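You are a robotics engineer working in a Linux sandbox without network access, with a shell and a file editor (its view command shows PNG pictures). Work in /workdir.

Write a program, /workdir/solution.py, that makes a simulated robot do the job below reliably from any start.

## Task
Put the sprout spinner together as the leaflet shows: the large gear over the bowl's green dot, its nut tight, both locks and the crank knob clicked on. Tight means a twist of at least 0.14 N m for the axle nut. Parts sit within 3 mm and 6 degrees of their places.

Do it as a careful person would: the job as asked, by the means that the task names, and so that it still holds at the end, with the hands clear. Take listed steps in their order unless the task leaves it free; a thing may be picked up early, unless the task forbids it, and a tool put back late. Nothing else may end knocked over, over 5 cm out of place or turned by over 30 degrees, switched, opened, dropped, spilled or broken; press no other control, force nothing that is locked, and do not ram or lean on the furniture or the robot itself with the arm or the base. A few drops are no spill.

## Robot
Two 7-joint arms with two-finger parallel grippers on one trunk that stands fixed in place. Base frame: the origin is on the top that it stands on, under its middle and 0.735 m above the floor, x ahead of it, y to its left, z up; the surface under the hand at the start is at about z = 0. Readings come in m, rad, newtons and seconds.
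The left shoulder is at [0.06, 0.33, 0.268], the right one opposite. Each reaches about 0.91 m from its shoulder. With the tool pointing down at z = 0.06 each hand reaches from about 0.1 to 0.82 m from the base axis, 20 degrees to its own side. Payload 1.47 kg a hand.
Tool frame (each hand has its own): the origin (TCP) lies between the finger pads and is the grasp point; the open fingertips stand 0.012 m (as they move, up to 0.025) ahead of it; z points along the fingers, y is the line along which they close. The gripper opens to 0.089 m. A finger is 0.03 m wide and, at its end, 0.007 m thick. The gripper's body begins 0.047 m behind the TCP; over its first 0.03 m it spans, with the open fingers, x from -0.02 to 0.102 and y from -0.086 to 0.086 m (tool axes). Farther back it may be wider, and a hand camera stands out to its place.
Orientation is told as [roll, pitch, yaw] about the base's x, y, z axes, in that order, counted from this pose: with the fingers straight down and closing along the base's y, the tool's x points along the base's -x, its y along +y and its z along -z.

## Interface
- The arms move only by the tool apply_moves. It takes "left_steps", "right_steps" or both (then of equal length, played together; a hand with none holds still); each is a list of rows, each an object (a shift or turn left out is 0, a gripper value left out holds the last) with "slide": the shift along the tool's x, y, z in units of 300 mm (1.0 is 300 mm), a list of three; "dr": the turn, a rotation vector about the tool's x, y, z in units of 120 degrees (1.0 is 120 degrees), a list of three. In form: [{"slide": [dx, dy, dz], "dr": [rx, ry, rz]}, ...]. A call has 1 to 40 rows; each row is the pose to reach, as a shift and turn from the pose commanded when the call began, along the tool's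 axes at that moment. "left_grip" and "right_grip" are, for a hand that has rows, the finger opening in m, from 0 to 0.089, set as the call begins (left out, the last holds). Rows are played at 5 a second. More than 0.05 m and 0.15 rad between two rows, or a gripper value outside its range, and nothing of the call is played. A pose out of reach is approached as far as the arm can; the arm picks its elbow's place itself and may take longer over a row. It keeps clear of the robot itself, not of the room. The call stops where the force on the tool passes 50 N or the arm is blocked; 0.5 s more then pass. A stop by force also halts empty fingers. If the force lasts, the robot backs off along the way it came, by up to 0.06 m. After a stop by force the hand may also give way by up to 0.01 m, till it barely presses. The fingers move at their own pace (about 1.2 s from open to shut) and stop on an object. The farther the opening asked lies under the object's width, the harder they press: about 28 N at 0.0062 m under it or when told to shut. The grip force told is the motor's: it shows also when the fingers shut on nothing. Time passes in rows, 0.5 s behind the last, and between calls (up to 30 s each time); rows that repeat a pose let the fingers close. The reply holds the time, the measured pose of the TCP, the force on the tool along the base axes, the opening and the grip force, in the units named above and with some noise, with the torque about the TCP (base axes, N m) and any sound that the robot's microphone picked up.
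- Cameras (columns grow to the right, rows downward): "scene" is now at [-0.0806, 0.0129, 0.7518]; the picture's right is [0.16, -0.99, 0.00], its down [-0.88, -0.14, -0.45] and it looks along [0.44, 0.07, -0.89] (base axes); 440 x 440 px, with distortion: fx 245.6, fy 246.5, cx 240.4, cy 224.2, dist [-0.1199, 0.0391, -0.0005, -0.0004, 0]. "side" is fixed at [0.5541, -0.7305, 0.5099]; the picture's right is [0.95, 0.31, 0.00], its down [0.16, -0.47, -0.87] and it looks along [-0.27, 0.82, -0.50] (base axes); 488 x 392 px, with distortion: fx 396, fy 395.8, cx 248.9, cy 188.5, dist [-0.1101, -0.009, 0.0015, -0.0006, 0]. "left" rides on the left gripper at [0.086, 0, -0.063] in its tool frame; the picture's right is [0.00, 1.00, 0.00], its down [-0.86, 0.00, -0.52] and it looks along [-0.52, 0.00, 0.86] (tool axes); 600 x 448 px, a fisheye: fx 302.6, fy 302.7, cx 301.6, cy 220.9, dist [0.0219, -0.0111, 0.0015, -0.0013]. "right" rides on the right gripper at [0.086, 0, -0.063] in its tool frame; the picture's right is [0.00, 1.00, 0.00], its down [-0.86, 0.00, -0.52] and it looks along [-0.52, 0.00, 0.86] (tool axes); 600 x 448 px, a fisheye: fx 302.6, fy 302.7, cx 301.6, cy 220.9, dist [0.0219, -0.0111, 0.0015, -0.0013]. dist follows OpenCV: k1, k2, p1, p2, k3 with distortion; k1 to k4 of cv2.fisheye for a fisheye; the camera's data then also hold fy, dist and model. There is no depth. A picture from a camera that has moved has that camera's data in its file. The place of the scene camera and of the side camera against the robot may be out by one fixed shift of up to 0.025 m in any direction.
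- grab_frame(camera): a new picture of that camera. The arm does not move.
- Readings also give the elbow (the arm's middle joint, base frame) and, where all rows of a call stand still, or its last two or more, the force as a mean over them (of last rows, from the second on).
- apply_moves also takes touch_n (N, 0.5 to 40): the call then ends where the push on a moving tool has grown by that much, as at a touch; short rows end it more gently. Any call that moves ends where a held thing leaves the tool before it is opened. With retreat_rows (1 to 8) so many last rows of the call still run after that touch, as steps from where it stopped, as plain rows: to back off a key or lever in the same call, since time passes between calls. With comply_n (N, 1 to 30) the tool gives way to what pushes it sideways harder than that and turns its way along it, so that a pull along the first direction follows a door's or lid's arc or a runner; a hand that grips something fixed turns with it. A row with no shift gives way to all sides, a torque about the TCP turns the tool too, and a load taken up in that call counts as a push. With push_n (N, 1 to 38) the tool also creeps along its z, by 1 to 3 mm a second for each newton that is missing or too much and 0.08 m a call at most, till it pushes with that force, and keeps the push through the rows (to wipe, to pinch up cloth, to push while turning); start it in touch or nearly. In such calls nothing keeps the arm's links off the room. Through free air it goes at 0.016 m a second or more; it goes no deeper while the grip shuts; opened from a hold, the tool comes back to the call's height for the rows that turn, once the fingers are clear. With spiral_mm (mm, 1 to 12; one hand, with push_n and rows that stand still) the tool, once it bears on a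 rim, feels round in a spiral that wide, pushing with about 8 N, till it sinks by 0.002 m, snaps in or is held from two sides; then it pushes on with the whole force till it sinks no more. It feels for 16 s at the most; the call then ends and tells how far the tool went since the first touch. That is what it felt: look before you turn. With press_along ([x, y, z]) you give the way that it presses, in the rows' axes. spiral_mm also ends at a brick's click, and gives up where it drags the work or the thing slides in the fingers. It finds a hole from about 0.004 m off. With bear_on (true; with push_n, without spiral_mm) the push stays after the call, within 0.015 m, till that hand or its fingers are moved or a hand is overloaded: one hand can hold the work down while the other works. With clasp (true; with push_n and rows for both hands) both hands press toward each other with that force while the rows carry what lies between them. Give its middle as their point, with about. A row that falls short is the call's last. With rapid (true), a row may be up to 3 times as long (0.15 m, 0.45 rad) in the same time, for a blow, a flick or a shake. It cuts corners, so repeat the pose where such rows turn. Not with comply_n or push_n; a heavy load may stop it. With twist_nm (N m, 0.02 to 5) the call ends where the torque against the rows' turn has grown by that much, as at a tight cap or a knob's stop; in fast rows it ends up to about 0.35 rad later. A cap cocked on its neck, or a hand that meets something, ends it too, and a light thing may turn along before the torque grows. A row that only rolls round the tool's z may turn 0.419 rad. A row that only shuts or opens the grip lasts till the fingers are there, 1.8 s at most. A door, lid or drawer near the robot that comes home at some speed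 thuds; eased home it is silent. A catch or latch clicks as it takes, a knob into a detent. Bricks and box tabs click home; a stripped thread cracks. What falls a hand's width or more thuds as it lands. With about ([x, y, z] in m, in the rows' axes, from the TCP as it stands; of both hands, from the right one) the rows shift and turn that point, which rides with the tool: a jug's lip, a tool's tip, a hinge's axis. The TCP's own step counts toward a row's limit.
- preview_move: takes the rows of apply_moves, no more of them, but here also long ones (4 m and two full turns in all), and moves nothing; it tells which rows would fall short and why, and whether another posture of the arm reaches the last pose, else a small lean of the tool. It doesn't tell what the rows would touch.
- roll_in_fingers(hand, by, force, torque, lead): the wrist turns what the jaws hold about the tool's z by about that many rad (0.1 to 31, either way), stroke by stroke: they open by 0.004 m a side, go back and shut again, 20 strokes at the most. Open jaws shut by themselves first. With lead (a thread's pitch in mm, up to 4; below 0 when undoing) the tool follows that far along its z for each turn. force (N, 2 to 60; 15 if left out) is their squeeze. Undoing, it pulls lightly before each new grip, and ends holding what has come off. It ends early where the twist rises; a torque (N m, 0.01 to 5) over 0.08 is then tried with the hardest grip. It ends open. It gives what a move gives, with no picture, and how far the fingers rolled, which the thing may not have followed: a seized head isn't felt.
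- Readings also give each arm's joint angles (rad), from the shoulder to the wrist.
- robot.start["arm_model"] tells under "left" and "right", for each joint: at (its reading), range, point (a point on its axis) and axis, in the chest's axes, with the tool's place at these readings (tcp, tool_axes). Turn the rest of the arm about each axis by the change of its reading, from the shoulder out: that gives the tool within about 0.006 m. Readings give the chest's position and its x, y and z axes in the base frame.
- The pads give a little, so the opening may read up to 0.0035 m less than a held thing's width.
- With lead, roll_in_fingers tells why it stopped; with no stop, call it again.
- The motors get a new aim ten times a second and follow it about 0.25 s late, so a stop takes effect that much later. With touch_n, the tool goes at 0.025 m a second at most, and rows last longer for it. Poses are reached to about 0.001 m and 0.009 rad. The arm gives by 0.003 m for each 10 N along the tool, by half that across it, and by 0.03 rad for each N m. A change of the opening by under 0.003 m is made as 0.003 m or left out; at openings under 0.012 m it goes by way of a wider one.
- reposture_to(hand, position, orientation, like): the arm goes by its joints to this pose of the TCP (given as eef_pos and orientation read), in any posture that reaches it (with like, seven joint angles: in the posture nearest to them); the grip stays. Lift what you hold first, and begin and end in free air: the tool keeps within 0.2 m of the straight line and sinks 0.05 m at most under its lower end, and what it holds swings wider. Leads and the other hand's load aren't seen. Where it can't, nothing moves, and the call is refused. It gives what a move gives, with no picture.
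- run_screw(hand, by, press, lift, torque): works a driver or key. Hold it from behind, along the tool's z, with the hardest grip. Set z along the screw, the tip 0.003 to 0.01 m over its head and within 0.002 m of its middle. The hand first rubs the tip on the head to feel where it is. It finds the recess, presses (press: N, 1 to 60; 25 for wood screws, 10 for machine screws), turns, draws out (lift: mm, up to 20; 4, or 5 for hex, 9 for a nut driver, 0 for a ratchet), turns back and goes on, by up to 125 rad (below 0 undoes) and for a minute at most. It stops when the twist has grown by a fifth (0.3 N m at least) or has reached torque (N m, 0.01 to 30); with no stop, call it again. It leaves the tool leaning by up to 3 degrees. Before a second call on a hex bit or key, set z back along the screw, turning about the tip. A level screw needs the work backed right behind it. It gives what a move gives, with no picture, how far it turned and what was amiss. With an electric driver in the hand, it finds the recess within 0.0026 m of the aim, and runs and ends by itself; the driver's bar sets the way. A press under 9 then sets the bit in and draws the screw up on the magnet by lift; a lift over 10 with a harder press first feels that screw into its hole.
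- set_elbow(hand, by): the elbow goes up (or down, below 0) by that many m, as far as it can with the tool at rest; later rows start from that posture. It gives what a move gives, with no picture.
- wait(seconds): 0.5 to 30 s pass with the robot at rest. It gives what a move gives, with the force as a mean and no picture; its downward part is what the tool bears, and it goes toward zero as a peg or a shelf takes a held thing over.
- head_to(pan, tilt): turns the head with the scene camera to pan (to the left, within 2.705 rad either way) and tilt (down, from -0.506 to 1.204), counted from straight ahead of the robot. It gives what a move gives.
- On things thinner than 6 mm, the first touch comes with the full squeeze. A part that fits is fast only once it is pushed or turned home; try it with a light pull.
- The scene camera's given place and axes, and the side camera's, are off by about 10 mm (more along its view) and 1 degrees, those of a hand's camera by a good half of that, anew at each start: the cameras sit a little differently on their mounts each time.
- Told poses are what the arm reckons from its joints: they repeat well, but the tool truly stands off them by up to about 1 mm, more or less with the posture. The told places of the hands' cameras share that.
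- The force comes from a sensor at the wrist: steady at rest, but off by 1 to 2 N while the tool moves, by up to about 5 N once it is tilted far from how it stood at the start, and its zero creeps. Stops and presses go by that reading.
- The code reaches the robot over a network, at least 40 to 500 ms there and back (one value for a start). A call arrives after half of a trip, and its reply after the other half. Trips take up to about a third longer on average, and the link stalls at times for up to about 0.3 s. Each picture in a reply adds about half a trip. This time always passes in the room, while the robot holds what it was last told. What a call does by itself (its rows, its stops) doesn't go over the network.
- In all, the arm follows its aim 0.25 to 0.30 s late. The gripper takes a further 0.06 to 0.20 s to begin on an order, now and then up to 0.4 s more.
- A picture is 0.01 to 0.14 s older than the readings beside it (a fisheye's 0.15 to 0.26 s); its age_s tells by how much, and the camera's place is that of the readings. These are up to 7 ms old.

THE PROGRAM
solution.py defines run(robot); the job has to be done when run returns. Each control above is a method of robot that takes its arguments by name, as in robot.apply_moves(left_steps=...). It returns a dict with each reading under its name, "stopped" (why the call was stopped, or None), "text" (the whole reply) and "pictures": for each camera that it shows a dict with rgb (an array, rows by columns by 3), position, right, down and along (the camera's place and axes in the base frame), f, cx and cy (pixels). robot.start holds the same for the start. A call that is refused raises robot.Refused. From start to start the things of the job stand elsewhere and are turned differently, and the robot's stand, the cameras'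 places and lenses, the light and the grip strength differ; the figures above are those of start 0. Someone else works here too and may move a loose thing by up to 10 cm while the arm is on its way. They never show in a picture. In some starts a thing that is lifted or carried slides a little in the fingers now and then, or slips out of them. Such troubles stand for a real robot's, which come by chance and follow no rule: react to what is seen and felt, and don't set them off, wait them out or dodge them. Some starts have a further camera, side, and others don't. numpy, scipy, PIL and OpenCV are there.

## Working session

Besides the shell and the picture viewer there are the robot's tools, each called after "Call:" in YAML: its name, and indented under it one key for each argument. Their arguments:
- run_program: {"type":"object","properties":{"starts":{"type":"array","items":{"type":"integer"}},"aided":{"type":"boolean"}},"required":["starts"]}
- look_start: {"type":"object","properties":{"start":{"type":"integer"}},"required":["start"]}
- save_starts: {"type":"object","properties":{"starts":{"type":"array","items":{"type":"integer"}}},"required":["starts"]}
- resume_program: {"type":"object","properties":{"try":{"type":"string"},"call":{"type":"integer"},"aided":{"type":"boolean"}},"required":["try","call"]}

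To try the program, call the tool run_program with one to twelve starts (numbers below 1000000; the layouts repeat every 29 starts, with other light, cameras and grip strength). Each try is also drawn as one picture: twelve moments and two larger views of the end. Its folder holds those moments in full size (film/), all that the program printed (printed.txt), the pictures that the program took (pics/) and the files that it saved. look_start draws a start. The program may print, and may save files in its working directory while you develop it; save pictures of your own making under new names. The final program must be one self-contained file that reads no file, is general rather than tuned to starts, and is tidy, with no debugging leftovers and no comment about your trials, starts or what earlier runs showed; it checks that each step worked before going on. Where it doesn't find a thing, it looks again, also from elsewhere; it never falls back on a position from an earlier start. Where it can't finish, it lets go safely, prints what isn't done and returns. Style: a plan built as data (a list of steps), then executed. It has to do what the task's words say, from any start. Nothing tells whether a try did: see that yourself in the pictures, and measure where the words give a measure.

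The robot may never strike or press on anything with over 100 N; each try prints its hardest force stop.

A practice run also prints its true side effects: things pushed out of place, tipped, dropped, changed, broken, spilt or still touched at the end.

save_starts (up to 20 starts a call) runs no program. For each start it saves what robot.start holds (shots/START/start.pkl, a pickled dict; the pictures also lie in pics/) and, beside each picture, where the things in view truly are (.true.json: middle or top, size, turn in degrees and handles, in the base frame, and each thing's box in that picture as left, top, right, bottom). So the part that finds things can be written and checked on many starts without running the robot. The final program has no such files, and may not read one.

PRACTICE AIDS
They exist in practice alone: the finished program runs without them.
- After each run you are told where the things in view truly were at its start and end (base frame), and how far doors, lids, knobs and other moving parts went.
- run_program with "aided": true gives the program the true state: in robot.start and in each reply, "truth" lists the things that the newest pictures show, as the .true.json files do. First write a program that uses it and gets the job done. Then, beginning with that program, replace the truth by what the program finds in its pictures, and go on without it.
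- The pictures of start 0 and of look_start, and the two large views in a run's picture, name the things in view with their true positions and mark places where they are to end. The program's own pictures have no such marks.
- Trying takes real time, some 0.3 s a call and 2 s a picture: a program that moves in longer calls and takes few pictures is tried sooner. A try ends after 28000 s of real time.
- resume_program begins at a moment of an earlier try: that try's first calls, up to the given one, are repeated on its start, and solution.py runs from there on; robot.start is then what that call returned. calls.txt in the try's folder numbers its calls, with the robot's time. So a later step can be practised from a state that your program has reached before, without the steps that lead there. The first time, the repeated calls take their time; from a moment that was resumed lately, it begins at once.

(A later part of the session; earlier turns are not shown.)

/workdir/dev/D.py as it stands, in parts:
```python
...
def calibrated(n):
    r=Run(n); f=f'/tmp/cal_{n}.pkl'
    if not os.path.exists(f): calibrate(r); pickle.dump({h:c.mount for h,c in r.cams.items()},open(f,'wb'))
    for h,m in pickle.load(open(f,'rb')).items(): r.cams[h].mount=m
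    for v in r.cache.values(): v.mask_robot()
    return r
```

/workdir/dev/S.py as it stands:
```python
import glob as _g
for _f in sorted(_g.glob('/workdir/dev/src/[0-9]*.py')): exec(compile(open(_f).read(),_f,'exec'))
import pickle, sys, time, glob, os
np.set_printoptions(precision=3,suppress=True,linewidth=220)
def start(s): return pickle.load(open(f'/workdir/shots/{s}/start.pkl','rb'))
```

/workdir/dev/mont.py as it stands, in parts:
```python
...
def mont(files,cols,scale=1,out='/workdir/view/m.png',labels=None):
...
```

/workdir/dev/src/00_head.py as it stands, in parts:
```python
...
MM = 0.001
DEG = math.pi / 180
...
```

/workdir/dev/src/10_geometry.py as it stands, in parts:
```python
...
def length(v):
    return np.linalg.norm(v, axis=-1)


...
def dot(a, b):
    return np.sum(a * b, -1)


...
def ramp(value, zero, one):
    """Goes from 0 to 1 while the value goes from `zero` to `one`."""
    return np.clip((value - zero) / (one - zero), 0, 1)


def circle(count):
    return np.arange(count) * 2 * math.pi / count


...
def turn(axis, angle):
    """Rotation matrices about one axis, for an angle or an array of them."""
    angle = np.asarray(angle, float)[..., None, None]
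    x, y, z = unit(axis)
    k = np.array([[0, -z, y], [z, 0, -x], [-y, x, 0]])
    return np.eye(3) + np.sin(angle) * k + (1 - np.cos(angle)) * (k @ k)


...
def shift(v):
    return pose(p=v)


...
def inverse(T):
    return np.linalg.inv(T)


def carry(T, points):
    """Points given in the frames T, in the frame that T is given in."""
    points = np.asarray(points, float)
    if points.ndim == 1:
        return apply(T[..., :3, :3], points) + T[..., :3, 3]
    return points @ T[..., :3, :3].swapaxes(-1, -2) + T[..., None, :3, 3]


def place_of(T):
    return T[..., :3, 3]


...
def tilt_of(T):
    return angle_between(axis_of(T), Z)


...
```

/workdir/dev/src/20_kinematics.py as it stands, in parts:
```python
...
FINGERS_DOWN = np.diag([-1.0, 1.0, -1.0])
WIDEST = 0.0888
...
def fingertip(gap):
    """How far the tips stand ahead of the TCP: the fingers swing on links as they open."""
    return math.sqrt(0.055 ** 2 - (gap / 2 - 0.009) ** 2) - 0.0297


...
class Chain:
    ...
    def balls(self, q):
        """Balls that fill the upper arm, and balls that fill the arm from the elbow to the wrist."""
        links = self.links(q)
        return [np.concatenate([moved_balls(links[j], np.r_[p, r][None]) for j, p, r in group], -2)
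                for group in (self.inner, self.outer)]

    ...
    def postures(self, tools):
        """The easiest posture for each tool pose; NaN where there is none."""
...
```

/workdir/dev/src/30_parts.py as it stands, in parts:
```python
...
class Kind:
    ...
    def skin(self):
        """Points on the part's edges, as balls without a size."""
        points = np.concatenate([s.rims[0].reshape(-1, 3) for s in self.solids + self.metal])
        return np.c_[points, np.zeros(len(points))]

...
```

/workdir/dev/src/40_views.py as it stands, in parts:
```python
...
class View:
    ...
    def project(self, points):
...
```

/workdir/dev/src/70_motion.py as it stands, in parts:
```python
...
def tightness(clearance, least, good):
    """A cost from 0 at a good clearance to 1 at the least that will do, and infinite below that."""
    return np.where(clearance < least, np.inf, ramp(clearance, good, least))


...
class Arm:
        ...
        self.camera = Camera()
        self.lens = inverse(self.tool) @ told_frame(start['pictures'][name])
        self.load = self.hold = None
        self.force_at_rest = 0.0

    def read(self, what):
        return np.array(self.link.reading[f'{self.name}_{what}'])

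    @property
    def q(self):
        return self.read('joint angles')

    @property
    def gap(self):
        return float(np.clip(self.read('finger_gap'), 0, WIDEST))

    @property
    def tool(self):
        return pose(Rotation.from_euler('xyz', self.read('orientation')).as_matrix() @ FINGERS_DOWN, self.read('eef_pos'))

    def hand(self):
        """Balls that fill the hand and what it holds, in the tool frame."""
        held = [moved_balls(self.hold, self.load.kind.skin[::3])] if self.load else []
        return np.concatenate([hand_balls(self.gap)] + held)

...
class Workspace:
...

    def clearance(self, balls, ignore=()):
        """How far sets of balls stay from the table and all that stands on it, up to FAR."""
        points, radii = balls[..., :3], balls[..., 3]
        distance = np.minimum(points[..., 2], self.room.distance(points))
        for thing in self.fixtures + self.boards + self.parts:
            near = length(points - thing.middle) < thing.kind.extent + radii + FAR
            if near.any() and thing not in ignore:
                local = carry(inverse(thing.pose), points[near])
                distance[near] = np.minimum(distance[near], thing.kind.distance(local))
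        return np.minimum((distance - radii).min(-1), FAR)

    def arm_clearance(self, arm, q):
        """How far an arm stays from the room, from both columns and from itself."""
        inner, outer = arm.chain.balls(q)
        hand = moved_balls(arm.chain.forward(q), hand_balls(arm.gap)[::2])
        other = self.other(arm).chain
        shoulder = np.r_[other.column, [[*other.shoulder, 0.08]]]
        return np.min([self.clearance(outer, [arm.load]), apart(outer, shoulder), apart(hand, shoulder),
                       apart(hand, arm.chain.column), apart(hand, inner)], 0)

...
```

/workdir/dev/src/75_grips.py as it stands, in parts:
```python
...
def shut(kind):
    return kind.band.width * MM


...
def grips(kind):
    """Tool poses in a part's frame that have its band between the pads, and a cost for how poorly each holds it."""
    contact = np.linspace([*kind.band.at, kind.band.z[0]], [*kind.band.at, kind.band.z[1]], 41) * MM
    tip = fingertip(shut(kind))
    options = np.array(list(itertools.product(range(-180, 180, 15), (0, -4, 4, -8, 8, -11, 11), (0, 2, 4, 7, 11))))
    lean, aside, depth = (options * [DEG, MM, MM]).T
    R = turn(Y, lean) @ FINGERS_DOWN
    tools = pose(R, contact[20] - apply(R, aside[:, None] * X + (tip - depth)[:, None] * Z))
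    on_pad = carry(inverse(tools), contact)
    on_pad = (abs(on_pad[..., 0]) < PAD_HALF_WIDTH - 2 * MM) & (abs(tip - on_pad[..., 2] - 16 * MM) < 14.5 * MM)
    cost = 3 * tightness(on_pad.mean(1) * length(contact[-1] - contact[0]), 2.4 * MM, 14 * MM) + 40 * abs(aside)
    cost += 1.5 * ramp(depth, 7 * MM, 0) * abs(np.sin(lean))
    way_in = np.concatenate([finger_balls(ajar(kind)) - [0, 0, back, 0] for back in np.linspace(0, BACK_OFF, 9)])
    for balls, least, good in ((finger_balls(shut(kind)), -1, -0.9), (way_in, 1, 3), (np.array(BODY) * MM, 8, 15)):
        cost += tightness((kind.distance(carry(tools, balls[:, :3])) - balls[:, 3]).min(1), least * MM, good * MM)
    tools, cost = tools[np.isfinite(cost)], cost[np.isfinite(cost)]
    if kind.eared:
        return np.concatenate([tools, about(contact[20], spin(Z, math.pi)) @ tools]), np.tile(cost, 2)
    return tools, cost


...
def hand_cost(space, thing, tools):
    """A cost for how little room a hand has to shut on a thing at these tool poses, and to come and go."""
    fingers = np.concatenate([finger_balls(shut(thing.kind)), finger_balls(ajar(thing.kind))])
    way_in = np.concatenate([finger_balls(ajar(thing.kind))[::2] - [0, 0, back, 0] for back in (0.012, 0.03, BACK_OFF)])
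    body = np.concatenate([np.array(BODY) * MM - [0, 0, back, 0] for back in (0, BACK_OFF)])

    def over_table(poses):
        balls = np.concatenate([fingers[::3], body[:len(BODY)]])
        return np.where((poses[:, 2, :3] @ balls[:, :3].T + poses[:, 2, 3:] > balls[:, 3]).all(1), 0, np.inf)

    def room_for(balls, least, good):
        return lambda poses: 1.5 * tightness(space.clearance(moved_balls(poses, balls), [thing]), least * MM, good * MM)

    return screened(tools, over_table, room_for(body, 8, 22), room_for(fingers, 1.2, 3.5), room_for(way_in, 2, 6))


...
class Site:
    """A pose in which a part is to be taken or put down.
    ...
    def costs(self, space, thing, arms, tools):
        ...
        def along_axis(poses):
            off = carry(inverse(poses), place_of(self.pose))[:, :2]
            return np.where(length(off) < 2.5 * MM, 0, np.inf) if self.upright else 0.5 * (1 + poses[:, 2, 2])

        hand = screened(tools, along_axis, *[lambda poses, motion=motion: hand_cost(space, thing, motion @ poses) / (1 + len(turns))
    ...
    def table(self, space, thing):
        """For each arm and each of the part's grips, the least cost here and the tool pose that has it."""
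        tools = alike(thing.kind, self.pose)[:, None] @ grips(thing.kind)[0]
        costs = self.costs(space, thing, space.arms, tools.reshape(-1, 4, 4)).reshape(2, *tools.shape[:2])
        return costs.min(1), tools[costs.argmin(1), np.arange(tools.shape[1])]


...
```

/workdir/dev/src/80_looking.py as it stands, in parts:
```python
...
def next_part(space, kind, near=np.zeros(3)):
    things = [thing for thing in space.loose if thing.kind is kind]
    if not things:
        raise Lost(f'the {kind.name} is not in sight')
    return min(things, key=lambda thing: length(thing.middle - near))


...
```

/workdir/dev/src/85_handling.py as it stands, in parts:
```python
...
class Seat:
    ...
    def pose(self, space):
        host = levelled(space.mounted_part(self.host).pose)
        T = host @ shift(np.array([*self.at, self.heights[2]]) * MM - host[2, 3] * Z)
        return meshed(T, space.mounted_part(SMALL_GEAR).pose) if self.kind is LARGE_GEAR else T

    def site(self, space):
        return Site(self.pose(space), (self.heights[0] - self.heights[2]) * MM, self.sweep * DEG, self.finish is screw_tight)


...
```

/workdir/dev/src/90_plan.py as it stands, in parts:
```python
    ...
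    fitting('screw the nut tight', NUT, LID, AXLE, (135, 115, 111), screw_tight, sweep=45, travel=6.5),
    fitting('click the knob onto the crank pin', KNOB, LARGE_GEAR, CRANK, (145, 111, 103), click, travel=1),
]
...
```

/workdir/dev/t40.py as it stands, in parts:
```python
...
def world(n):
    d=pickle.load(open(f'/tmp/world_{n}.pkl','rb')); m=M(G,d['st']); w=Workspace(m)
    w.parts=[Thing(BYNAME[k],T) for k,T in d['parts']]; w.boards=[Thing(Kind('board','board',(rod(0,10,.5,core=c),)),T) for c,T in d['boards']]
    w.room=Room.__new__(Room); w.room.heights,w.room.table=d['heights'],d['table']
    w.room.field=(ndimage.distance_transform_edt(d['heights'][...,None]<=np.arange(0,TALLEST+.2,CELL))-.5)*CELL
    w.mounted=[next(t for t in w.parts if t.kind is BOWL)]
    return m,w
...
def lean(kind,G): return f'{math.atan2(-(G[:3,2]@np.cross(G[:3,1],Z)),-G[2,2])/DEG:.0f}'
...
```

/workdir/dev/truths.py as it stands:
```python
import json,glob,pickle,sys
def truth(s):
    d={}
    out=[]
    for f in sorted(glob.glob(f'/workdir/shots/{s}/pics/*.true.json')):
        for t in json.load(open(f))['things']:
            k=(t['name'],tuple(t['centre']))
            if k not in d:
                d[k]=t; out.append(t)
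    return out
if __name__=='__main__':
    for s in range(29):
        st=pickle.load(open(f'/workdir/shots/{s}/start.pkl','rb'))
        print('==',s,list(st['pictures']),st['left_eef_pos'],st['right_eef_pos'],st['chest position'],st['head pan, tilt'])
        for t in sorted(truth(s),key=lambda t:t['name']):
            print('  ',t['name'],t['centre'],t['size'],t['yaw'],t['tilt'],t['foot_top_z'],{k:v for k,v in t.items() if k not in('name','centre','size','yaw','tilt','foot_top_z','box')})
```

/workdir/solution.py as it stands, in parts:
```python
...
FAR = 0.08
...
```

```bash
cd /workdir/dev; cat /tmp/o1.txt; ps aux | grep t40 | head -3; kill -- -$(cat /tmp/bash_jobs.1000/9b8f19ee8b09/pid); pkill -f t40.py; timeout 300 python -m cProfile -o /tmp/p.prof t40.py 0; python -c "
import pstats; pstats.Stats('/tmp/p.prof').sort_stats('cumtime').print_stats(32)" | cut -c1-150 | tail -36
```

```text
agent     5115  0.0  0.0   4320  2668 ?        S    12:48   0:00 grep t40
0 sim 519 cpu 77 baske:l a15 u-11 d7 t15 | drive:l a-0 u0 d4 t0 [8s] | lid:l a-0 u0 d4 t0 | lock:r a-30 u11 d7 t30 [6s] | lock:l a-30 u11 d7 t30 [5s] | small:r a-15 u11 d7 t15 [3s] | large:l a0 u-4 d0 t0 [3s] | nut:l a-15 u-4 d11 t15 | knob:r a-120 u11 d7 t30 RELAY90 [10s] | knob:r a75 u4 d2 t15 [4s] | !!no arm gets to where it is needed | knob:r a75 u4 d2 t15 [8s] | !!no arm gets to where it is needed | knob:r a75 u4 d2 t15 [8s] | !!no arm gets to where it is needed setbacks 0

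   ncalls  tottime  percall  cumtime  percall filename:lineno(function)
    419/1    0.009    0.000   77.975   77.975 {built-in method builtins.exec}
        1    0.001    0.001   77.975   77.975 t40.py:1(<module>)
       11    0.001    0.000   74.351    6.759 /workdir/dev/src/85_handling.py:225(mount)
      103    0.014    0.000   62.238    0.604 /workdir/dev/src/75_grips.py:90(costs)
       12    0.001    0.000   61.704    5.142 t40.py:31(next_move)
       12    0.001    0.000   61.698    5.142 /workdir/dev/src/75_grips.py:139(next_move)
       40    0.029    0.001   60.742    1.519 /workdir/dev/src/75_grips.py:106(table)
  906/791    0.076    0.000   55.193    0.070 /workdir/dev/src/70_motion.py:18(screened)
     1940   10.166    0.005   46.380    0.024 /workdir/dev/src/70_motion.py:208(clearance)
      115    0.024    0.000   42.064    0.366 /workdir/dev/src/75_grips.py:98(<lambda>)
      115    0.005    0.000   42.040    0.366 /workdir/dev/src/75_grips.py:42(hand_cost)
      343    0.045    0.000   41.800    0.122 /workdir/dev/src/75_grips.py:53(<lambda>)
      141    0.030    0.000   19.895    0.141 /workdir/dev/src/75_grips.py:58(arm_cost)
     9400    0.082    0.000   19.659    0.002 /workdir/dev/src/30_parts.py:83(distance)
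    31138   16.815    0.001   18.617    0.001 /workdir/dev/src/10_geometry.py:135(distance)
     3315    0.680    0.000   16.003    0.005 /workdir/dev/src/20_kinematics.py:100(postures)
   229820    0.231    0.000   15.303    0.000 /workdir/dev/src/10_geometry.py:3(length)
     6630    2.493    0.000   14.936    0.002 /workdir/dev/src/20_kinematics.py:78(solve)
   454923   14.780    0.000   14.780    0.000 {method 'reduce' of 'numpy.ufunc' objects}
      893    0.030    0.000   11.490    0.013 /workdir/dev/src/70_motion.py:219(arm_clearance)
      429    0.015    0.000    9.393    0.022 /workdir/dev/src/75_grips.py:60(posture_cost)
       55    0.004    0.000    9.056    0.165 /workdir/dev/src/70_motion.py:297(reach_best)
       20    0.001    0.000    8.783    0.439 /workdir/dev/src/80_looking.py:47(look_twice)
       40    0.016    0.000    8.782    0.220 /workdir/dev/src/80_looking.py:25(look_at)
     3963    2.930    0.001    7.339    0.002 /workdir/dev/src/70_motion.py:7(apart)
   171334    5.579    0.000    6.261    0.000 /workdir/dev/src/10_geometry.py:81(carry)
       64    0.003    0.000    5.633    0.088 /workdir/dev/src/70_motion.py:269(travel)
       12    0.000    0.000    5.287    0.441 t40.py:25(locate)
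    75903    4.163    0.000    5.267    0.000 /workdir/dev/src/10_geometry.py:32(turn)
    33505    0.277    0.000    5.244    0.000 /workdir/dev/src/10_geometry.py:44(angle_about)
      464    0.005    0.000    5.012    0.011 /workdir/dev/src/70_motion.py:228(posture_clearance)
```

```bash
cd /workdir/dev; cat > ed.py <<'E'
def sub(p,a,b,n=1):
    p='/workdir/dev/'+p; s=open(p).read(); assert s.count(a)>=1,(p,a); open(p,'w').write(s.replace(a,b) if n==0 else s.replace(a,b,n))
def cut(p,a,b,new):
    p='/workdir/dev/'+p; s=open(p).read(); i=s.index(a); j=s.index(b,i+1) if b else len(s); open(p,'w').write(s[:i]+new+s[j:])
E
python - <<'E'
from ed import *
sub('src/10_geometry.py',"    return np.linalg.norm(v, axis=-1)","    return np.sqrt(dot(v, v))")
sub('src/10_geometry.py',"    return np.sum(a * b, -1)","    return np.einsum('...i,...i', a, b)")
cut('src/30_parts.py',"    @property\n    def bottom",None,'''    @property
    def box(self):
        points = carry(self.pose, self.kind.skin[:, :3])
        return points.min(0), points.max(0)

    @property
    def bottom(self):
        return self.box[0][2]
''')
cut('src/70_motion.py',"    def clearance(self","    def arm_clearance",'''    def clearance(self, balls, ignore=(), far=FAR):
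        """How far sets of balls stay from the table and all that stands on it, up to `far`."""
        points, radii = balls[..., :3].reshape(-1, 3), balls[..., 3].ravel()
        distance, reach = np.minimum(points[:, 2], self.room.distance(points)), radii.max() + far
        low, high = points.min(0) - reach, points.max(0) + reach
        for thing in self.fixtures + self.boards + self.parts:
            lowest, highest = thing.box
            if thing not in ignore and (lowest < high).all() and (highest > low).all():
                near = np.flatnonzero(points[:, 2] - radii < highest[2] + far)
                near = near[length(points[near] - np.clip(points[near], lowest, highest)) < radii[near] + far]
                distance[near] = np.minimum(distance[near], thing.kind.distance(carry(inverse(thing.pose), points[near])))
        return np.minimum((distance - radii).reshape(balls.shape[:-1]).min(-1), far)

''')
p='src/75_grips.py'
sub(p,"range(-180, 180, 15), (0, -4, 4, -8, 8, -11, 11), (0, 2, 4, 7, 11))))","leans, (0, -5, 5, -10, 10), (1.8, 3.5, 5.5, 9))))")
sub(p,"""    tip = fingertip(shut(kind))
""","""    tip, leans = fingertip(shut(kind)), range(-180, 180, 15) if kind.small else range(-60, 61, 15)
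""")
sub(p,"""    cost = 3 * tightness(on_pad.mean(1) * length(contact[-1] - contact[0]), 2.4 * MM, 14 * MM) + 40 * abs(aside)
    cost += 1.5 * ramp(depth, 7 * MM, 0) * abs(np.sin(lean))
""","""    held = on_pad.mean(1) * length(contact[-1] - contact[0])
    cost = np.where(held > 3 * MM, 8 * MM / (held + 1e-9), np.inf) + 50 * abs(aside)
    cost += 2 * ramp(depth, 6 * MM, 0) * abs(np.sin(lean))
""")
sub(p,"[thing]), least * MM, good * MM)","[thing], good * MM), least * MM, good * MM)")
sub(p,"room_for(fingers, 1.2, 3.5)","room_for(fingers, 1.2, 3)")
sub(p,"""            off = carry(inverse(poses), place_of(self.pose))[:, :2]
            return np.where(length(off) < 2.5 * MM, 0, np.inf) if self.upright else 0.5 * (1 + poses[:, 2, 2])
""","""            off = length(carry(inverse(poses), place_of(self.pose) + np.outer([0, 0.04], Z))[..., :2]).max(1)
            return np.where(off < 3 * MM, 0, np.inf) if self.upright else 0.6 * np.arccos(np.clip(-poses[:, 2, 2], -1, 1))
""")
sub('src/90_plan.py',"(145, 111, 103)","(155, 111, 103)")
E
(timeout 500 python t40.py 0 1 2 3 > /tmp/o1.txt 2>&1 &); timeout 500 python -u t40.py 7 9 11 12 2>&1 | tail -30; sleep 10; cat /tmp/o1.txt
```

```text
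/workdir/dev/src/70_motion.py:280: UserWarning: Gimbal lock detected. Setting third angle to zero since it is not possible to uniquely determine all angles.
  arm.follow(stops, target)
/workdir/dev/src/70_motion.py:41: UserWarning: Gimbal lock detected. Setting third angle to zero since it is not possible to uniquely determine all angles.
  reply = getattr(self.robot, control)(**arguments)
7 sim 369 cpu 33 baske:l a15 u0 d3 t9 | drive:l a0 u-0 d9 t1 [3s] | lid:r a0 u-0 d9 t0 | lock:r a-30 u10 d6 t30 | lock:l a90 u-10 d2 t15 [8s] | small:l a-15 u-10 d3 t15 | large:r a15 u-10 d2 t11 | nut:l a-0 u0 d9 t2 | knob:r a60 u-0 d2 t30 setbacks 0
9 sim 280 cpu 34 baske:l a15 u-5 d6 t14 | drive:r a-0 u-0 d9 t0 [4s] | lid:r a0 u-0 d9 t0 | lock:r a-15 u5 d5 t15 [4s] | lock:l a30 u-10 d6 t33 | small:r a-30 u10 d6 t30 | !!no grip on the large gear leads to its seat | !!no grip on the large gear leads to its seat | !!no grip on the large gear leads to its seat setbacks 0
11 sim 319 cpu 32 baske:l a15 u0 d3 t15 | drive:l a-0 u-0 d9 t8 | lid:r a0 u-0 d9 t0 | lock:l a-30 u10 d4 t29 | lock:r a-30 u10 d5 t30 | small:l a15 u0 d3 t9 | large:r a-15 u10 d2 t11 | !!no arm gets to where it is needed | !!no grip on the large gear leads to its seat | !!no grip on the large gear leads to its seat setbacks 4
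12 sim 404 cpu 52 baske:l a15 u-0 d4 t15 | drive:l a-15 u0 d9 t15 [3s] | lid:l a-0 u-0 d9 t0 | lock:l a-0 u-0 d5 t0 [4s] | lock:l a-90 u10 d6 t0 RELAY90 [11s] | lock:l a-45 u-10 d2 t45 | small:l a-15 u10 d6 t14 | large:l a-15 u10 d2 t15 | nut:l a-0 u0 d6 t0 | knob:l a-75 u-5 d6 t15 setbacks 0
```

```bash
cd /workdir/dev; cat > t41.py <<'E'
import sys; args=sys.argv[1:]; sys.argv=sys.argv[:1]; __name__='x'
exec(open('/workdir/dev/t40.py').read())
n,upto=int(args[0]),int(args[1])
m,w=world(n); OUT=[]
for step in PLAN[3:upto]:
    seat=step.arguments[0]; th=next_part(w,seat.kind,place_of(seat.pose(w))); th.pose=shift(-seat.travel*MM*Z)@seat.pose(w); w.mounted.append(th)
seat=PLAN[upto].arguments[0]; th=next_part(w,seat.kind,place_of(seat.pose(w))); k=th.kind
print(k.name,th.middle,tilt_of(th.pose)/DEG,'bottom',th.bottom,'seat',place_of(seat.pose(w)))
Gs,hc=grips(k); here,tools=Site(th.pose).table(w,th); site=seat.site(w); there,t2=site.table(w,th)
def desc(g):
    c=carry(inverse(g),np.array([*k.band.at,np.mean(k.band.z)])*MM); return f"a{lean(k,g)} u{c[0]*1000:.0f} d{(fingertip(shut(k))-c[2])*1000:.1f}"
for a in (0,1):
    tot=here[a]+there[a]+hc; idx=list(np.argsort(np.minimum(here[a],20)+np.minimum(there[a],20)+hc)[:4])+[i for i,g in enumerate(Gs) if desc(g).replace('-0','0').startswith('a0 u0')][:4]
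    for i in idx: print(w.arms[a].name,desc(Gs[i]),f'hold {hc[i]:.2f} here {here[a,i]:.2f} (hand {hand_cost(w,th,tools[a,i][None])[0]:.2f}) there {there[a,i]:.2f} (hand {hand_cost(w,th,t2[a,i][None])[0]:.2f})',w.arms[a].chain.postures(tools[a,i][None])[0].round(2),w.arms[a].chain.postures(t2[a,i][None])[0].round(2))
E
python t41.py 7 6; python t41.py 9 9; cat /tmp/o1.txt
```

```text
lock [ 0.224 -0.41   0.02 ] 0.0 bottom 0.009999980421505638 seat [ 0.37  -0.188  0.092]
left a45 u-10 d5.5 hold 1.23 here 2.05 (hand 0.00) there 0.48 (hand 0.00) [ 1.15  1.29  0.    0.72  0.87  1.15 -1.77] [ 1.01  0.37  0.    2.34 -0.07 -0.36  0.04]
left a45 u-10 d3.5 hold 1.76 here 2.01 (hand 0.00) there 0.48 (hand 0.00) [ 1.14  1.28  0.    0.72  0.87  1.15 -1.78] [ 1.01  0.37  0.    2.34 -0.07 -0.35  0.04]
left a45 u-5 d1.8 hold 2.11 here 1.94 (hand 0.00) there 0.48 (hand 0.00) [ 1.14  1.28  0.    0.73  0.87  1.15 -1.79] [ 1.01  0.36  0.    2.36 -0.07 -0.37  0.04]
left a45 u-10 d1.8 hold 2.36 here 1.98 (hand 0.00) there 0.48 (hand 0.00) [ 1.14  1.28  0.    0.73  0.87  1.15 -1.78] [ 1.01  0.36  0.    2.35 -0.07 -0.35  0.04]
left a-0 u0 d1.8 hold 0.87 here inf (hand 0.00) there 0.00 (hand 0.00) [nan nan nan nan nan nan nan] [ 1.03  0.55  0.    1.59 -0.    1.   -1.85]
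left a-0 u0 d3.5 hold 0.73 here inf (hand 0.00) there 0.00 (hand 0.00) [nan nan nan nan nan nan nan] [ 1.03  0.55  0.    1.59 -0.    1.   -1.85]
left a-0 u0 d5.5 hold 0.63 here inf (hand 0.00) there 0.00 (hand 0.00) [nan nan nan nan nan nan nan] [ 1.03  0.55  0.    1.6  -0.    0.99 -1.85]
left a-0 u0 d9.0 hold 0.49 here inf (hand inf) there 0.34 (hand 0.34) [nan nan nan nan nan nan nan] [ 1.03  0.56  0.    1.6  -0.    0.98 -0.54]
right a-30 u10 d5.5 hold 1.17 here 0.31 (hand 0.00) there 0.35 (hand 0.00) [-0.45 -0.11  0.    2.79 -0.    0.98 -0.  ] [ 0.58  0.1   0.    2.24 -0.24  1.29 -0.34]
right a-30 u5 d3.5 hold 1.37 here 0.31 (hand 0.00) there 0.35 (hand 0.00) [-0.45 -0.09  0.    2.77 -0.    0.98 -0.  ] [ 0.58  0.11  0.    2.22 -0.23  1.29 -0.34]
right a-15 u0 d3.5 hold 0.94 here 0.99 (hand 0.00) there 0.16 (hand 0.00) [-0.45 -0.36  0.    3.   -0.    0.76 -0.  ] [ 0.48 -0.06  0.    2.41 -0.09  1.05 -0.25]
right a-15 u5 d5.5 hold 0.90 here 1.19 (hand 0.00) there 0.16 (hand 0.00) [-0.45 -0.38  0.    3.02 -0.    0.77 -0.  ] [ 0.44 -0.07  0.    2.41 -0.02  1.06 -0.07]
right a-0 u0 d1.8 hold 0.87 here inf (hand 0.00) there 0.00 (hand 0.00) [nan nan nan nan nan nan nan] [ 0.43 -0.27  0.    2.65 -0.    0.77 -2.19]
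right a-0 u0 d3.5 hold 0.73 here inf (hand 0.00) there 0.00 (hand 0.00) [nan nan nan nan nan nan nan] [ 0.43 -0.27  0.    2.65 -0.    0.76 -2.19]
right a-0 u0 d5.5 hold 0.63 here inf (hand 0.00) there 0.00 (hand 0.00) [nan nan nan nan nan nan nan] [ 0.43 -0.26  0.    2.65 -0.    0.75 -2.19]
right a-0 u0 d9.0 hold 0.49 here inf (hand inf) there 0.34 (hand 0.34) [nan nan nan nan nan nan nan] [ 0.43 -0.25  0.    2.66 -0.    0.74  2.  ]
large gear [ 0.178 -0.397  0.014] 12.288610030679047 bottom -0.0011249497661233489 seat [ 0.245 -0.225  0.09 ]
left a15 u-10 d1.8 hold 2.73 here inf (hand 0.00) there 0.27 (hand 0.00) [nan nan nan nan nan nan nan] [ 1.18  0.46  0.    1.8   0.34  0.82 -1.47]
left a-15 u10 d1.8 hold 2.73 here inf (hand 0.00) there 0.27 (hand 0.00) [nan nan nan nan nan nan nan] [1.18 0.46 0.   1.8  0.34 0.82 1.67]
left a15 u-10 d3.5 hold 2.04 here inf (hand 0.72) there 1.16 (hand 0.89) [nan nan nan nan nan nan nan] [ 1.19  0.46  0.    1.8   0.34  0.82 -1.47]
left a-15 u10 d3.5 hold 2.04 here inf (hand 0.00) there 1.16 (hand 0.89) [nan nan nan nan nan nan nan] [1.19 0.46 0.   1.8  0.34 0.82 1.67]
left a-0 u0 d1.8 hold 1.86 here inf (hand 0.22) there 1.57 (hand 0.33) [nan nan nan nan nan nan nan] [ 1.25  0.5   0.    1.71  0.    0.93 -2.49]
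left a-0 u0 d3.5 hold 1.37 here inf (hand inf) there inf (hand inf) [nan nan nan nan nan nan nan] [1.25 0.51 0.   1.71 0.   0.93 2.75]
left a-0 u0 d5.5 hold 1.02 here inf (hand inf) there inf (hand inf) [nan nan nan nan nan nan nan] [1.25 0.51 0.   1.71 0.   0.92 2.75]
left a-0 u0 d9.0 hold 1.00 here inf (hand inf) there inf (hand inf) [nan nan nan nan nan nan nan] [1.25 0.52 0.   1.71 0.   0.91 2.75]
right a-15 u10 d1.8 hold 2.73 here inf (hand 0.00) there 0.26 (hand 0.00) [nan nan nan nan nan nan nan] [ 0.51 -0.54  0.    2.86  0.02  1.08  0.04]
right a-15 u10 d3.5 hold 2.04 here inf (hand 0.00) there 1.16 (hand 0.89) [nan nan nan nan nan nan nan] [ 0.51 -0.54  0.    2.86  0.02  1.08  0.04]
right a-15 u5 d1.8 hold 2.48 here inf (hand 0.76) there 0.81 (hand 0.60) [nan nan nan nan nan nan nan] [ 0.51 -0.52  0.    2.85  0.02  1.07  0.04]
right a15 u-10 d1.8 hold 2.73 here inf (hand 0.00) there 0.60 (hand 0.00) [nan nan nan nan nan nan nan] [ 0.41 -0.57  0.    2.89  0.14  1.07 -2.74]
right a-0 u0 d1.8 hold 1.86 here inf (hand 0.22) there 2.95 (hand 0.33) [nan nan nan nan nan nan nan] [ 0.52 -0.84  0.    3.06  0.    0.92  1.11]
right a-0 u0 d3.5 hold 1.37 here inf (hand inf) there inf (hand inf) [nan nan nan nan nan nan nan] [ 0.52 -0.83  0.    3.06  0.    0.91 -0.98]
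right a-0 u0 d5.5 hold 1.02 here inf (hand inf) there inf (hand inf) [nan nan nan nan nan nan nan] [ 0.52 -0.82  0.    3.07  0.    0.9  -0.98]
right a-0 u0 d9.0 hold 1.00 here inf (hand inf) there inf (hand inf) [nan nan nan nan nan nan nan] [ 0.52 -0.81  0.    3.07  0.    0.88 -0.98]
0 sim 470 cpu 50 baske:l a15 u-5 d6 t15 | drive:l a-0 u-0 d9 t0 | lid:l a-0 u0 d9 t0 | lock:r a-30 u10 d5 t30 | lock:l a-30 u10 d6 t30 | small:r a15 u-0 d4 t15 | large:l a15 u-10 d2 t15 | nut:l a-15 u-0 d9 t15 RELAY0 [9s] | nut:l a0 u0 d9 t0 | knob:r a-120 u10 d5 t30 RELAY90 [8s] | knob:r a75 u5 d2 t15 setbacks 0
1 sim 414 cpu 39 baske:l a15 u-5 d5 t15 | drive:l a-0 u0 d9 t0 [4s] | lid:r a0 u0 d9 t5 | lock:r a-15 u5 d6 t15 | lock:r a-0 u0 d6 t0 [4s] | small:l a0 u5 d3 t0 | large:r a-15 u10 d2 t15 | nut:r a-30 u0 d9 t30 RELAY0 [8s] | nut:r a0 u-0 d9 t0 | knob:r a60 u10 d5 t30 setbacks 0
2 sim 323 cpu 53 baske:l a15 u-0 d4 t15 | drive:l a0 u-0 d9 t0 [5s] | lid:r a-0 u-0 d9 t0 | lock:l a-30 u10 d5 t30 [4s] | lock:l a45 u-10 d5 t45 | small:r a-15 u-5 d3 t16 | large:l a30 u-10 d2 t21 | !!no grip on the nut leads to its seat | !!no grip on the nut leads to its seat | !!no grip on the nut leads to its seat setbacks 1
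3 sim 422 cpu 31 baske:r a15 u-5 d6 t15 | drive:l a0 u0 d9 t10 | lid:r a0 u-0 d9 t0 | lock:r a-15 u-10 d2 t15 | lock:r a0 u10 d5 t0 | small:r a-15 u10 d5 t15 | large:r a30 u-10 d2 t22 | nut:r a-30 u0 d6 t30 RELAY0 [8s] | nut:l a-0 u0 d9 t0 | knob:r a-45 u-10 d5 t45 setbacks 0
```

```bash
cd /workdir/dev; cat > t42.py <<'E'
import sys; args=sys.argv[1:]; sys.argv=sys.argv[:1]; __name__='x'
exec(open('/workdir/dev/t40.py').read())
from truths import truth
m,w=world(9); c=w.arms[1].chain; print(c.low,c.high); print(c.point); print(c.tool)
for r in (.10,.11,.125,.14,.16,.18,.2):
    out=[]
    for al in (0,15,30,45,60,-15,-30,-45):
        T=pose(turn(Z,circle(36))@turn(Y,al*DEG)@FINGERS_DOWN,np.zeros(3)); T=shift(w.arms[1].base+r*X+.008*Z)@T@shift(-.018*Z)
        q=c.postures(T); ok=np.isfinite(q).all(1); cl=np.zeros(36)
        w.parts=[]; w.boards=[]
        if ok.any(): cl[ok]=w.arm_clearance(w.arms[1],q[ok])
        out.append(f"{al}:{(cl>.015).sum()}/{ok.sum()}")
    print(r,*out)
for s in range(29):
    print(s,[(t['name'],round(min(math.dist(t['centre'][:2],(.06,y)) for y in (.33,-.33))*1000),t['tilt']) for t in truth(s) if t['name'] in ('large gear','spinner basket','drive disc','spinner lid') and min(math.dist(t['centre'][:2],(.06,y)) for y in (.33,-.33))<.2],end='; ')
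E
python t42.py
```

```text
[-3.054 -2.025 -3.054 -0.052 -3.054 -1.658 -3.054] [3.054 2.059 3.054 3.159 3.054 3.107 3.054]
[[ 0.06  -0.33   0.268]
 [ 0.06  -0.33   0.268]
 [ 0.06  -0.33   0.561]
 [ 0.113 -0.33   0.561]
 [ 0.035 -0.33   0.903]
 [ 0.035 -0.33   0.903]
 [-0.041 -0.33   1.   ]]
[[-1.     0.     0.    -0.041]
 [-0.    -1.    -0.    -0.33 ]
 [ 0.    -0.     1.     1.15 ]
 [ 0.     0.     0.     1.   ]]
0.1 0:0/0 15:0/0 30:0/0 45:0/0 60:0/0 -15:0/0 -30:7/7 -45:9/19
0.11 0:0/0 15:0/0 30:0/2 45:0/0 60:0/0 -15:0/0 -30:9/9 -45:11/19
0.125 0:0/0 15:0/0 30:6/6 45:0/4 60:0/0 -15:0/0 -30:13/13 -45:17/21
0.14 0:0/0 15:0/0 30:8/8 45:2/6 60:0/0 -15:0/0 -30:15/15 -45:19/21
0.16 0:0/0 15:0/0 30:10/10 45:8/8 60:0/0 -15:0/0 -30:17/17 -45:21/21
0.18 0:0/0 15:8/8 30:12/12 45:12/12 60:0/0 -15:11/11 -30:19/19 -45:23/23
0.2 0:0/0 15:12/12 30:18/18 45:18/20 60:0/0 -15:15/15 -30:21/21 -45:27/29
0 []; 1 [('large gear', 179, 0)]; 2 [('spinner basket', 178, 0)]; 3 [('large gear', 163, 14)]; 4 [('drive disc', 185, 7), ('large gear', 157, 8)]; 5 [('drive disc', 171, 0), ('large gear', 145, 9)]; 6 [('spinner basket', 169, 0)]; 7 []; 8 [('large gear', 147, 8)]; 9 [('large gear', 135, 12)]; 10 [('large gear', 180, 10)]; 11 []; 12 []; 13 []; 14 []; 15 [('large gear', 148, 10)]; 16 [('spinner basket', 161, 0), ('large gear', 143, 11)]; 17 []; 18 [('large gear', 144, 0)]; 19 []; 20 []; 21 [('large gear', 154, 9)]; 22 []; 23 [('spinner basket', 178, 10), ('large gear', 125, 13)]; 24 [('spinner basket', 183, 0), ('drive disc', 186, 8), ('large gear', 168, 0)]; 25 []; 26 [('spinner basket', 172, 0)]; 27 [('large gear', 132, 15)]; 28 [('spinner basket', 176, 8)]; 
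```

```bash
cd /workdir; grep -n "stopped in row" runs/0{05,06,07,08,09,10,11,12,13}_start0/printed.txt | grep TEXT | sed 's/.*start0/&/' | cut -c1-60,120-420 | head -12; cat dev/e7.py dev/e8.py | cut -c1-200; sed -n 1,56p dev/xlib.py | grep -n "def go" -A14
```

```text
runs/006_start0/printed.txt:34:    TEXT ["left joints allow  row 3 (left hand): the force on the tool changed by as much as was asked; the commanded pose now lies on the row's line, as far along as the tool got"]
runs/006_start0/printed.txt:86:    TEXT ["left joints allow row 3 (left hand): the force on the tool changed by as much as was asked; the commanded pose now lies on the row's line, as far along as the tool got"]
runs/006_start0/printed.txt:164:    TEXT ["right joints alloin row 3 (right hand): the force on the tool changed by as much as was asked; the commanded pose now lies on the row's line, as far along as the tool got"]
runs/008_start0/printed.txt:15:    TEXT ["left joints allow  row 13 (left hand): the force on the tool changed by as much as was asked; the commanded pose now lies on the row's line, as far along as the tool got"]
runs/008_start0/printed.txt:37:    TEXT ["left joints allow  row 16 (left hand): the force on the tool changed by as much as was asked; the commanded pose now lies on the row's line, as far along as the tool got"]
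runs/008_start0/printed.txt:61:    TEXT ["right joints allown row 17 (right hand): the force on the tool changed by as much as was asked; the commanded pose now lies on the row's line, as far along as the tool got"]
runs/009_start0/printed.txt:39:    TEXT ["right joints allown row 10 (right hand): the force on the tool changed by as much as was asked; the commanded pose now lies on the row's line, as far along as the tool got"]
runs/010_start0/printed.txt:4:    TEXT ["right joints allow  row 5 (right hand): the force on the tool changed by as much as was asked; the commanded pose now lies on the row's line, as far along as the tool got"]
runs/010_start0/printed.txt:14:    TEXT ["right joints allown row 7 (right hand): the force on the tool changed by as much as was asked; the commanded pose now lies on the row's line, as far along as the tool got"]
runs/011_start0/printed.txt:17:    TEXT ["left joints allow  row 9 (left hand): the force on the tool changed by as much as was asked; the commanded pose now lies on the row's line, as far along as the tool got"]
runs/011_start0/printed.txt:56:    TEXT ["right joints allown row 13 (right hand): the force on the tool changed by as much as was asked; the commanded pose now lies on the row's line, as far along as the tool got"]
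runs/012_start0/printed.txt:4:    TEXT ["right joints allow  row 13 (right hand): the force on the tool changed by as much as was asked; the commanded pose now lies on the row's line, as far along as the tool got"]
def run(robot):
    x = Y(robot); r = math.radians
    BL = np.array([.2931, .0731, 0]); BR = np.array([.294, .0739, 0]); Z = np.array([0, 0, 1.])
    EX = np.array([math.cos(r(-105)), math.sin(r(-105)), 0])
    x.push('right', 8, 6); x.truth('lid', 'bowl'); x.snap('right', 'lid_push1')
    x.push('right', 8, 12); x.truth('lid', 'bowl'); x.snap('right', 'lid_push2')
    x.leave('right', 'lid', 0.035); x.truth('lid', 'disc', 'bowl')
    for i, yaw in enumerate((-105, -15)):
        x.fly('right', BR + Z * .24, down(r(yaw)))
        x.look('right', BR + Z * .09, 0.17, rpy(0, 0.3, r(yaw)), f'lidon_{i}')
    x.pick('right', 'lock', [0.2125, -0.2835, 0.01 + 0.004 + 0.025], down(r(-90)), 0.035)
    x.lower('right', 'lock', BR + 0.092 * EX + Z * (0.0885 + 0.029), down(r(-15)), above=0.025, under=0.002, touch=4)
    x.truth('lock', 'bowl', 'lid')
    for f in (6, 12, 18, 25):
        x.push('right', 8, f); x.truth('lock', 'bowl', 'lid')
    x.snap('right', 'lock_pushed')
    x.leave('right', 'lock', 0.035); x.truth('lock', 'bowl', 'lid')
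def run(robot):
    x = Y(robot); r = math.radians
    BL = np.array([.2931, .0731, 0]); BR = np.array([.294, .0739, 0]); Z = np.array([0, 0, 1.])
    EX = np.array([math.cos(r(-105)), math.sin(r(-105)), 0])
    # lock, tool tilted 20 degrees, lock middle at tool z = 0.017
    R = rpy(0, r(-20), r(-150)); c = np.array([0.2125, -0.2835, 0.0215])
    x.pick('right', 'lock', c - 0.017 * R[:, 2], R, 0.035)
    R = rpy(0, r(-20), r(-105)); c = BR + 0.092 * EX + Z * (0.0885 + 0.0115)
    x.lower('right', 'lock', c - 0.017 * R[:, 2], R, above=0.025, under=0.002, touch=4)
    x.truth('lock', 'bowl')
    for f in (4, 8, 12, 16, 20, 25):
        x.push('right', 8, f, press_along=list(R.T @ -Z)); x.truth('lock', 'bowl')
    x.snap('right', 'lock_pushed')
    x.leave('right', 'lock', 0.035); x.truth('lock', 'bowl', 'lid')
26:    def go(s, h, p, R=None, grip=None, step=0.045, turn=0.14, hold=1, show=True, **k):
27-        if R is None: R = s.pose(h)[1]
28-        rows = s.rows(h, p, R, step, turn); rows += [rows[-1]] * hold
29-        while len(rows) > 40:
30-            s.call('apply_moves', **{h + '_steps': rows[:30]})
31-            rows = s.rows(h, p, R, step, turn); rows += [rows[-1]] * hold
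32-        if grip is not None: k[h + '_grip'] = grip
33-        r = s.call('apply_moves', **{h + '_steps': rows}, **k)
34-        if show: s.show(h, r, p)
35-        return r
36-    def show(s, h, r, p=None):
37-        print(f"t={r['time']:.1f} {h} pos {r[h+'_eef_pos']} ori {r[h+'_orientation']} F {r[h+'_contact_force']} M {r[h+'_moment']} gap {r[h+'_finger_gap']} gf {r[h+'_grasp_force']} q {r[h+'_joint angles']} stop={r['stopped']}", '' if p is None else 'err %s' % np.round((np.array(r[h+'_eef_pos']) - p) * 1000, 1))
38-        extra = [l for l in r['text'].split('\n') if l.split(':')[0] not in KEYS]
39-        if extra: print('    TEXT', extra)
40-    def grip(s, h, g):
```

```bash
cd /workdir/dev; cat > t43.py <<'E'
from t25 import *
r=calibrated(0); ims=[]
for v in (r.survey[1],r.survey[3]):
    T=v.tool
    for side in (-1,1):
        c=v.project(carry(T,np.array([0,side*.048,.0]))); k=5; half=60
        M=np.array([[k,0,k*half-k*c[0]],[0,k,k*half-k*c[1]]])
        im=cv2.warpAffine(bgr(v),M,(2*k*half,)*2,flags=cv2.INTER_CUBIC); im=np.ascontiguousarray((255*(im/255.)**.45).astype(np.uint8))
        tip=fingertip(WIDEST)
        for y in (WIDEST/2,WIDEST/2+.007):
            P=np.array([[-.015,side*y,tip-.03],[-.015,side*y,tip],[.015,side*y,tip],[.015,side*y,tip-.03]])
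            for p in v.project(carry(T,P)):
                q=M@np.r_[p,1]; cv2.circle(im,tuple(int(x) for x in q),3,(0,0,255) if y<.045 else (0,255,255),-1)
        ims.append(im)
mont(ims[:4],2)
E
python t43.py
```

```text
(no output)
```

View /workdir/view/m.png

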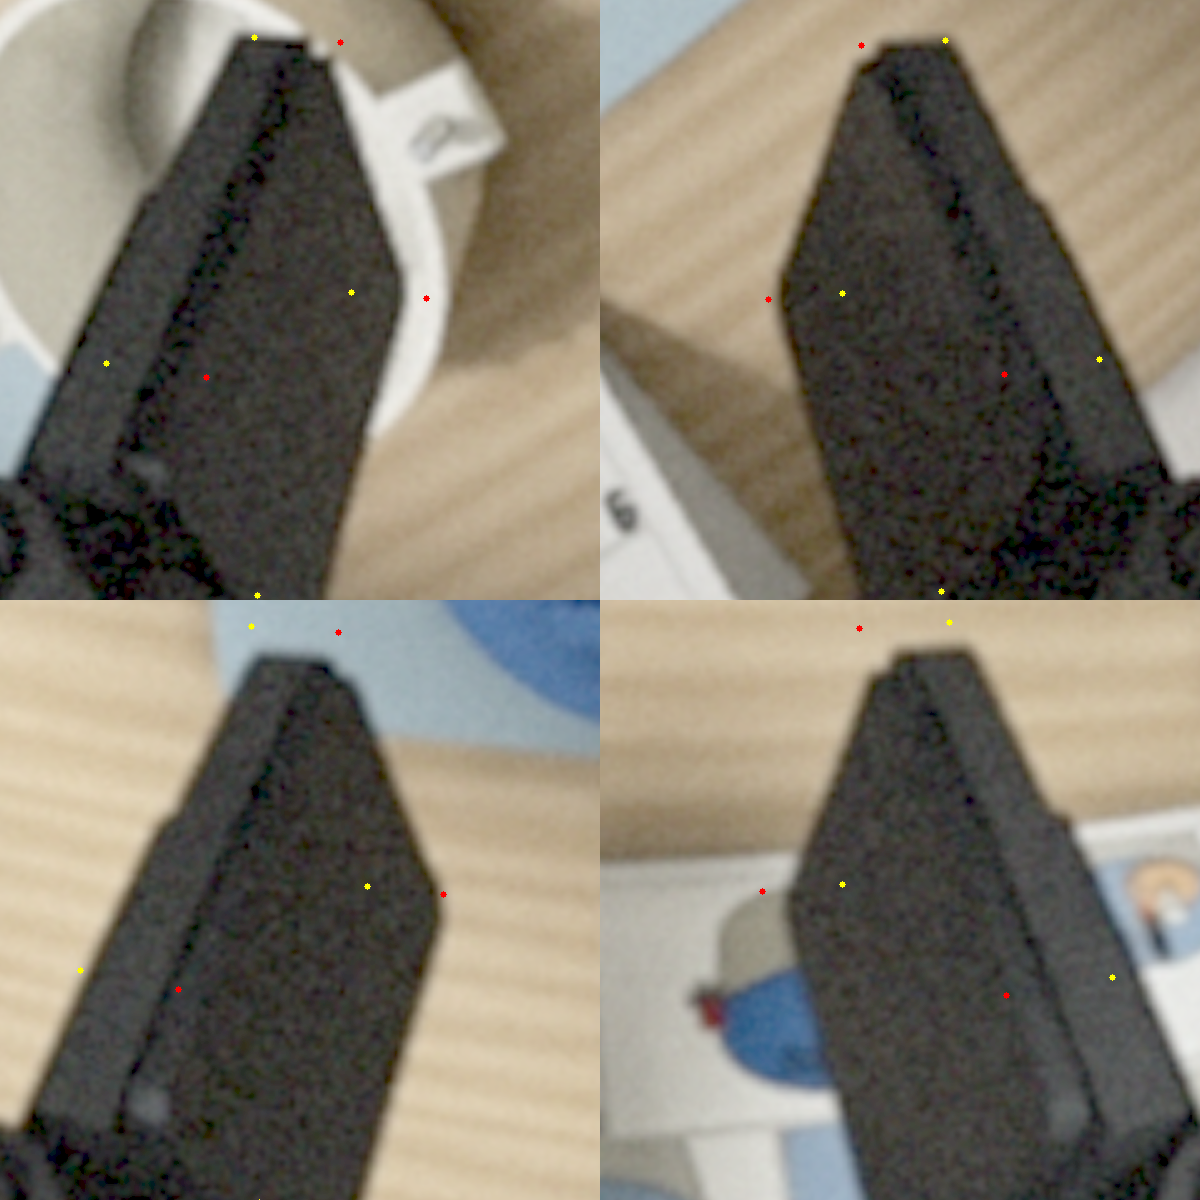

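```bash
cd /workdir; for l in 34 86 164; do sed -n "$((l-4)),$((l+3))p" runs/006_start0/printed.txt | grep -v "TEXT" | cut -c1-150,215-420; echo; done; grep -n "pick" dev/e4.py | cut -c1-200; grep -n "def pick" -A8 dev/e4.py | cut -c1-200
```

```text
t=61.2 left pos [0.2904, 0.3554, 0.0602] ori [0.002, 0.0, -0.004] F [-0.2, 0.1, -0.3] M [-0.03, -0.04, 0.0] gap 0.0176 gf 27.8 q [-0.569, -0.586, 0.63
t=62.7 left pos [0.2903, 0.3555, 0.0506] ori [0.004, -0.007, 0.005] F [0.4, -0.2, 0.5] M [0.0, -0.01, 0.0] gap 0.0176 gf 28.7 q [-0.569, -0.536, 0.648 the force on the tool changed by as much as was asked; the commanded pose now lies on the row's line, as far along as the tool got err [0.3 0.5 0.6]
t=64.0 left pos [0.2902, 0.3555, 0.0506] ori [0.004, -0.007, 0.005] F [-0.1, -0.1, 0.2] M [0.02, -0.02, -0.01] gap 0.04 gf 0.0 q [-0.569, -0.536, 0.64
t=70.7 left pos [0.4376, 0.5247, 0.0958] ori [0.002, -0.002, 0.004] F [-0.1, 0.0, 0.2] M [-0.02, -0.02, 0.0] gap 0.04 gf 0.0 q [-0.855, 0.066, 0.379, 

t=159.0 left pos [0.3035, 0.2306, 0.0462] ori [-0.005, 0.0, -1.569] F [-0.3, 0.1, 0.1] M [-0.02, -0.04, -0.01] gap 0.0188 gf 27.8 q [-0.112, -0.346, 0
t=160.4 left pos [0.3048, 0.2297, 0.0385] ori [0.003, 0.002, -1.578] F [-0.5, -0.1, 0.8] M [-0.02, -0.03, 0.0] gap 0.0188 gf 28.1 q [-0.122, -0.302, 0): the force on the tool changed by as much as was asked; the commanded pose now lies on the row's line, as far along as the tool got err [ 0.8 -0.3  3. ]
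t=161.9 left pos [0.3048, 0.2296, 0.0388] ori [0.003, 0.002, -1.578] F [-0.4, -0.4, 1.1] M [-0.01, -0.04, -0.01] gap 0.0396 gf 0.1 q [-0.122, -0.304, 
t=173.8 right pos [0.4198, -0.1934, 0.0759] ori [0.004, 0.0, -1.604] F [-0.3, -0.2, 0.2] M [0.04, -0.03, -0.01] gap 0.04 gf 0.0 q [1.955, -1.096, -1.5

t=302.8 right pos [0.1992, -0.144, 0.0401] ori [-0.002, 0.005, 0.001] F [0.0, 0.0, -0.1] M [0.01, 0.01, 0.0] gap 0.0 gf 23.1 q [1.941, -1.007, -1.346,
t=304.1 right pos [0.1983, -0.1426, 0.0345] ori [0.002, -0.003, 0.002] F [-0.3, 0.0, 0.8] M [0.01, 0.0, -0.01] gap 0.0 gf 22.9 q [1.958, -0.983, -1.37nd): the force on the tool changed by as much as was asked; the commanded pose now lies on the row's line, as far along as the tool got err [-0.7  0.9  4.5]
t=306.2 right pos [0.1985, -0.1428, 0.0342] ori [-0.004, -0.003, 0.0] F [0.0, 0.1, 0.2] M [-0.01, 0.01, -0.01] gap 0.0884 gf 0.1 q [1.963, -0.977, -1.
t=313.6 right pos [0.2131, -0.2822, 0.196] ori [0.002, 0.0, 1.572] F [-0.5, -0.1, 0.0] M [0.02, -0.06, 0.0] gap 0.0404 gf 0.0 q [1.909, -2.023, -0.635 1.21e+02]
```

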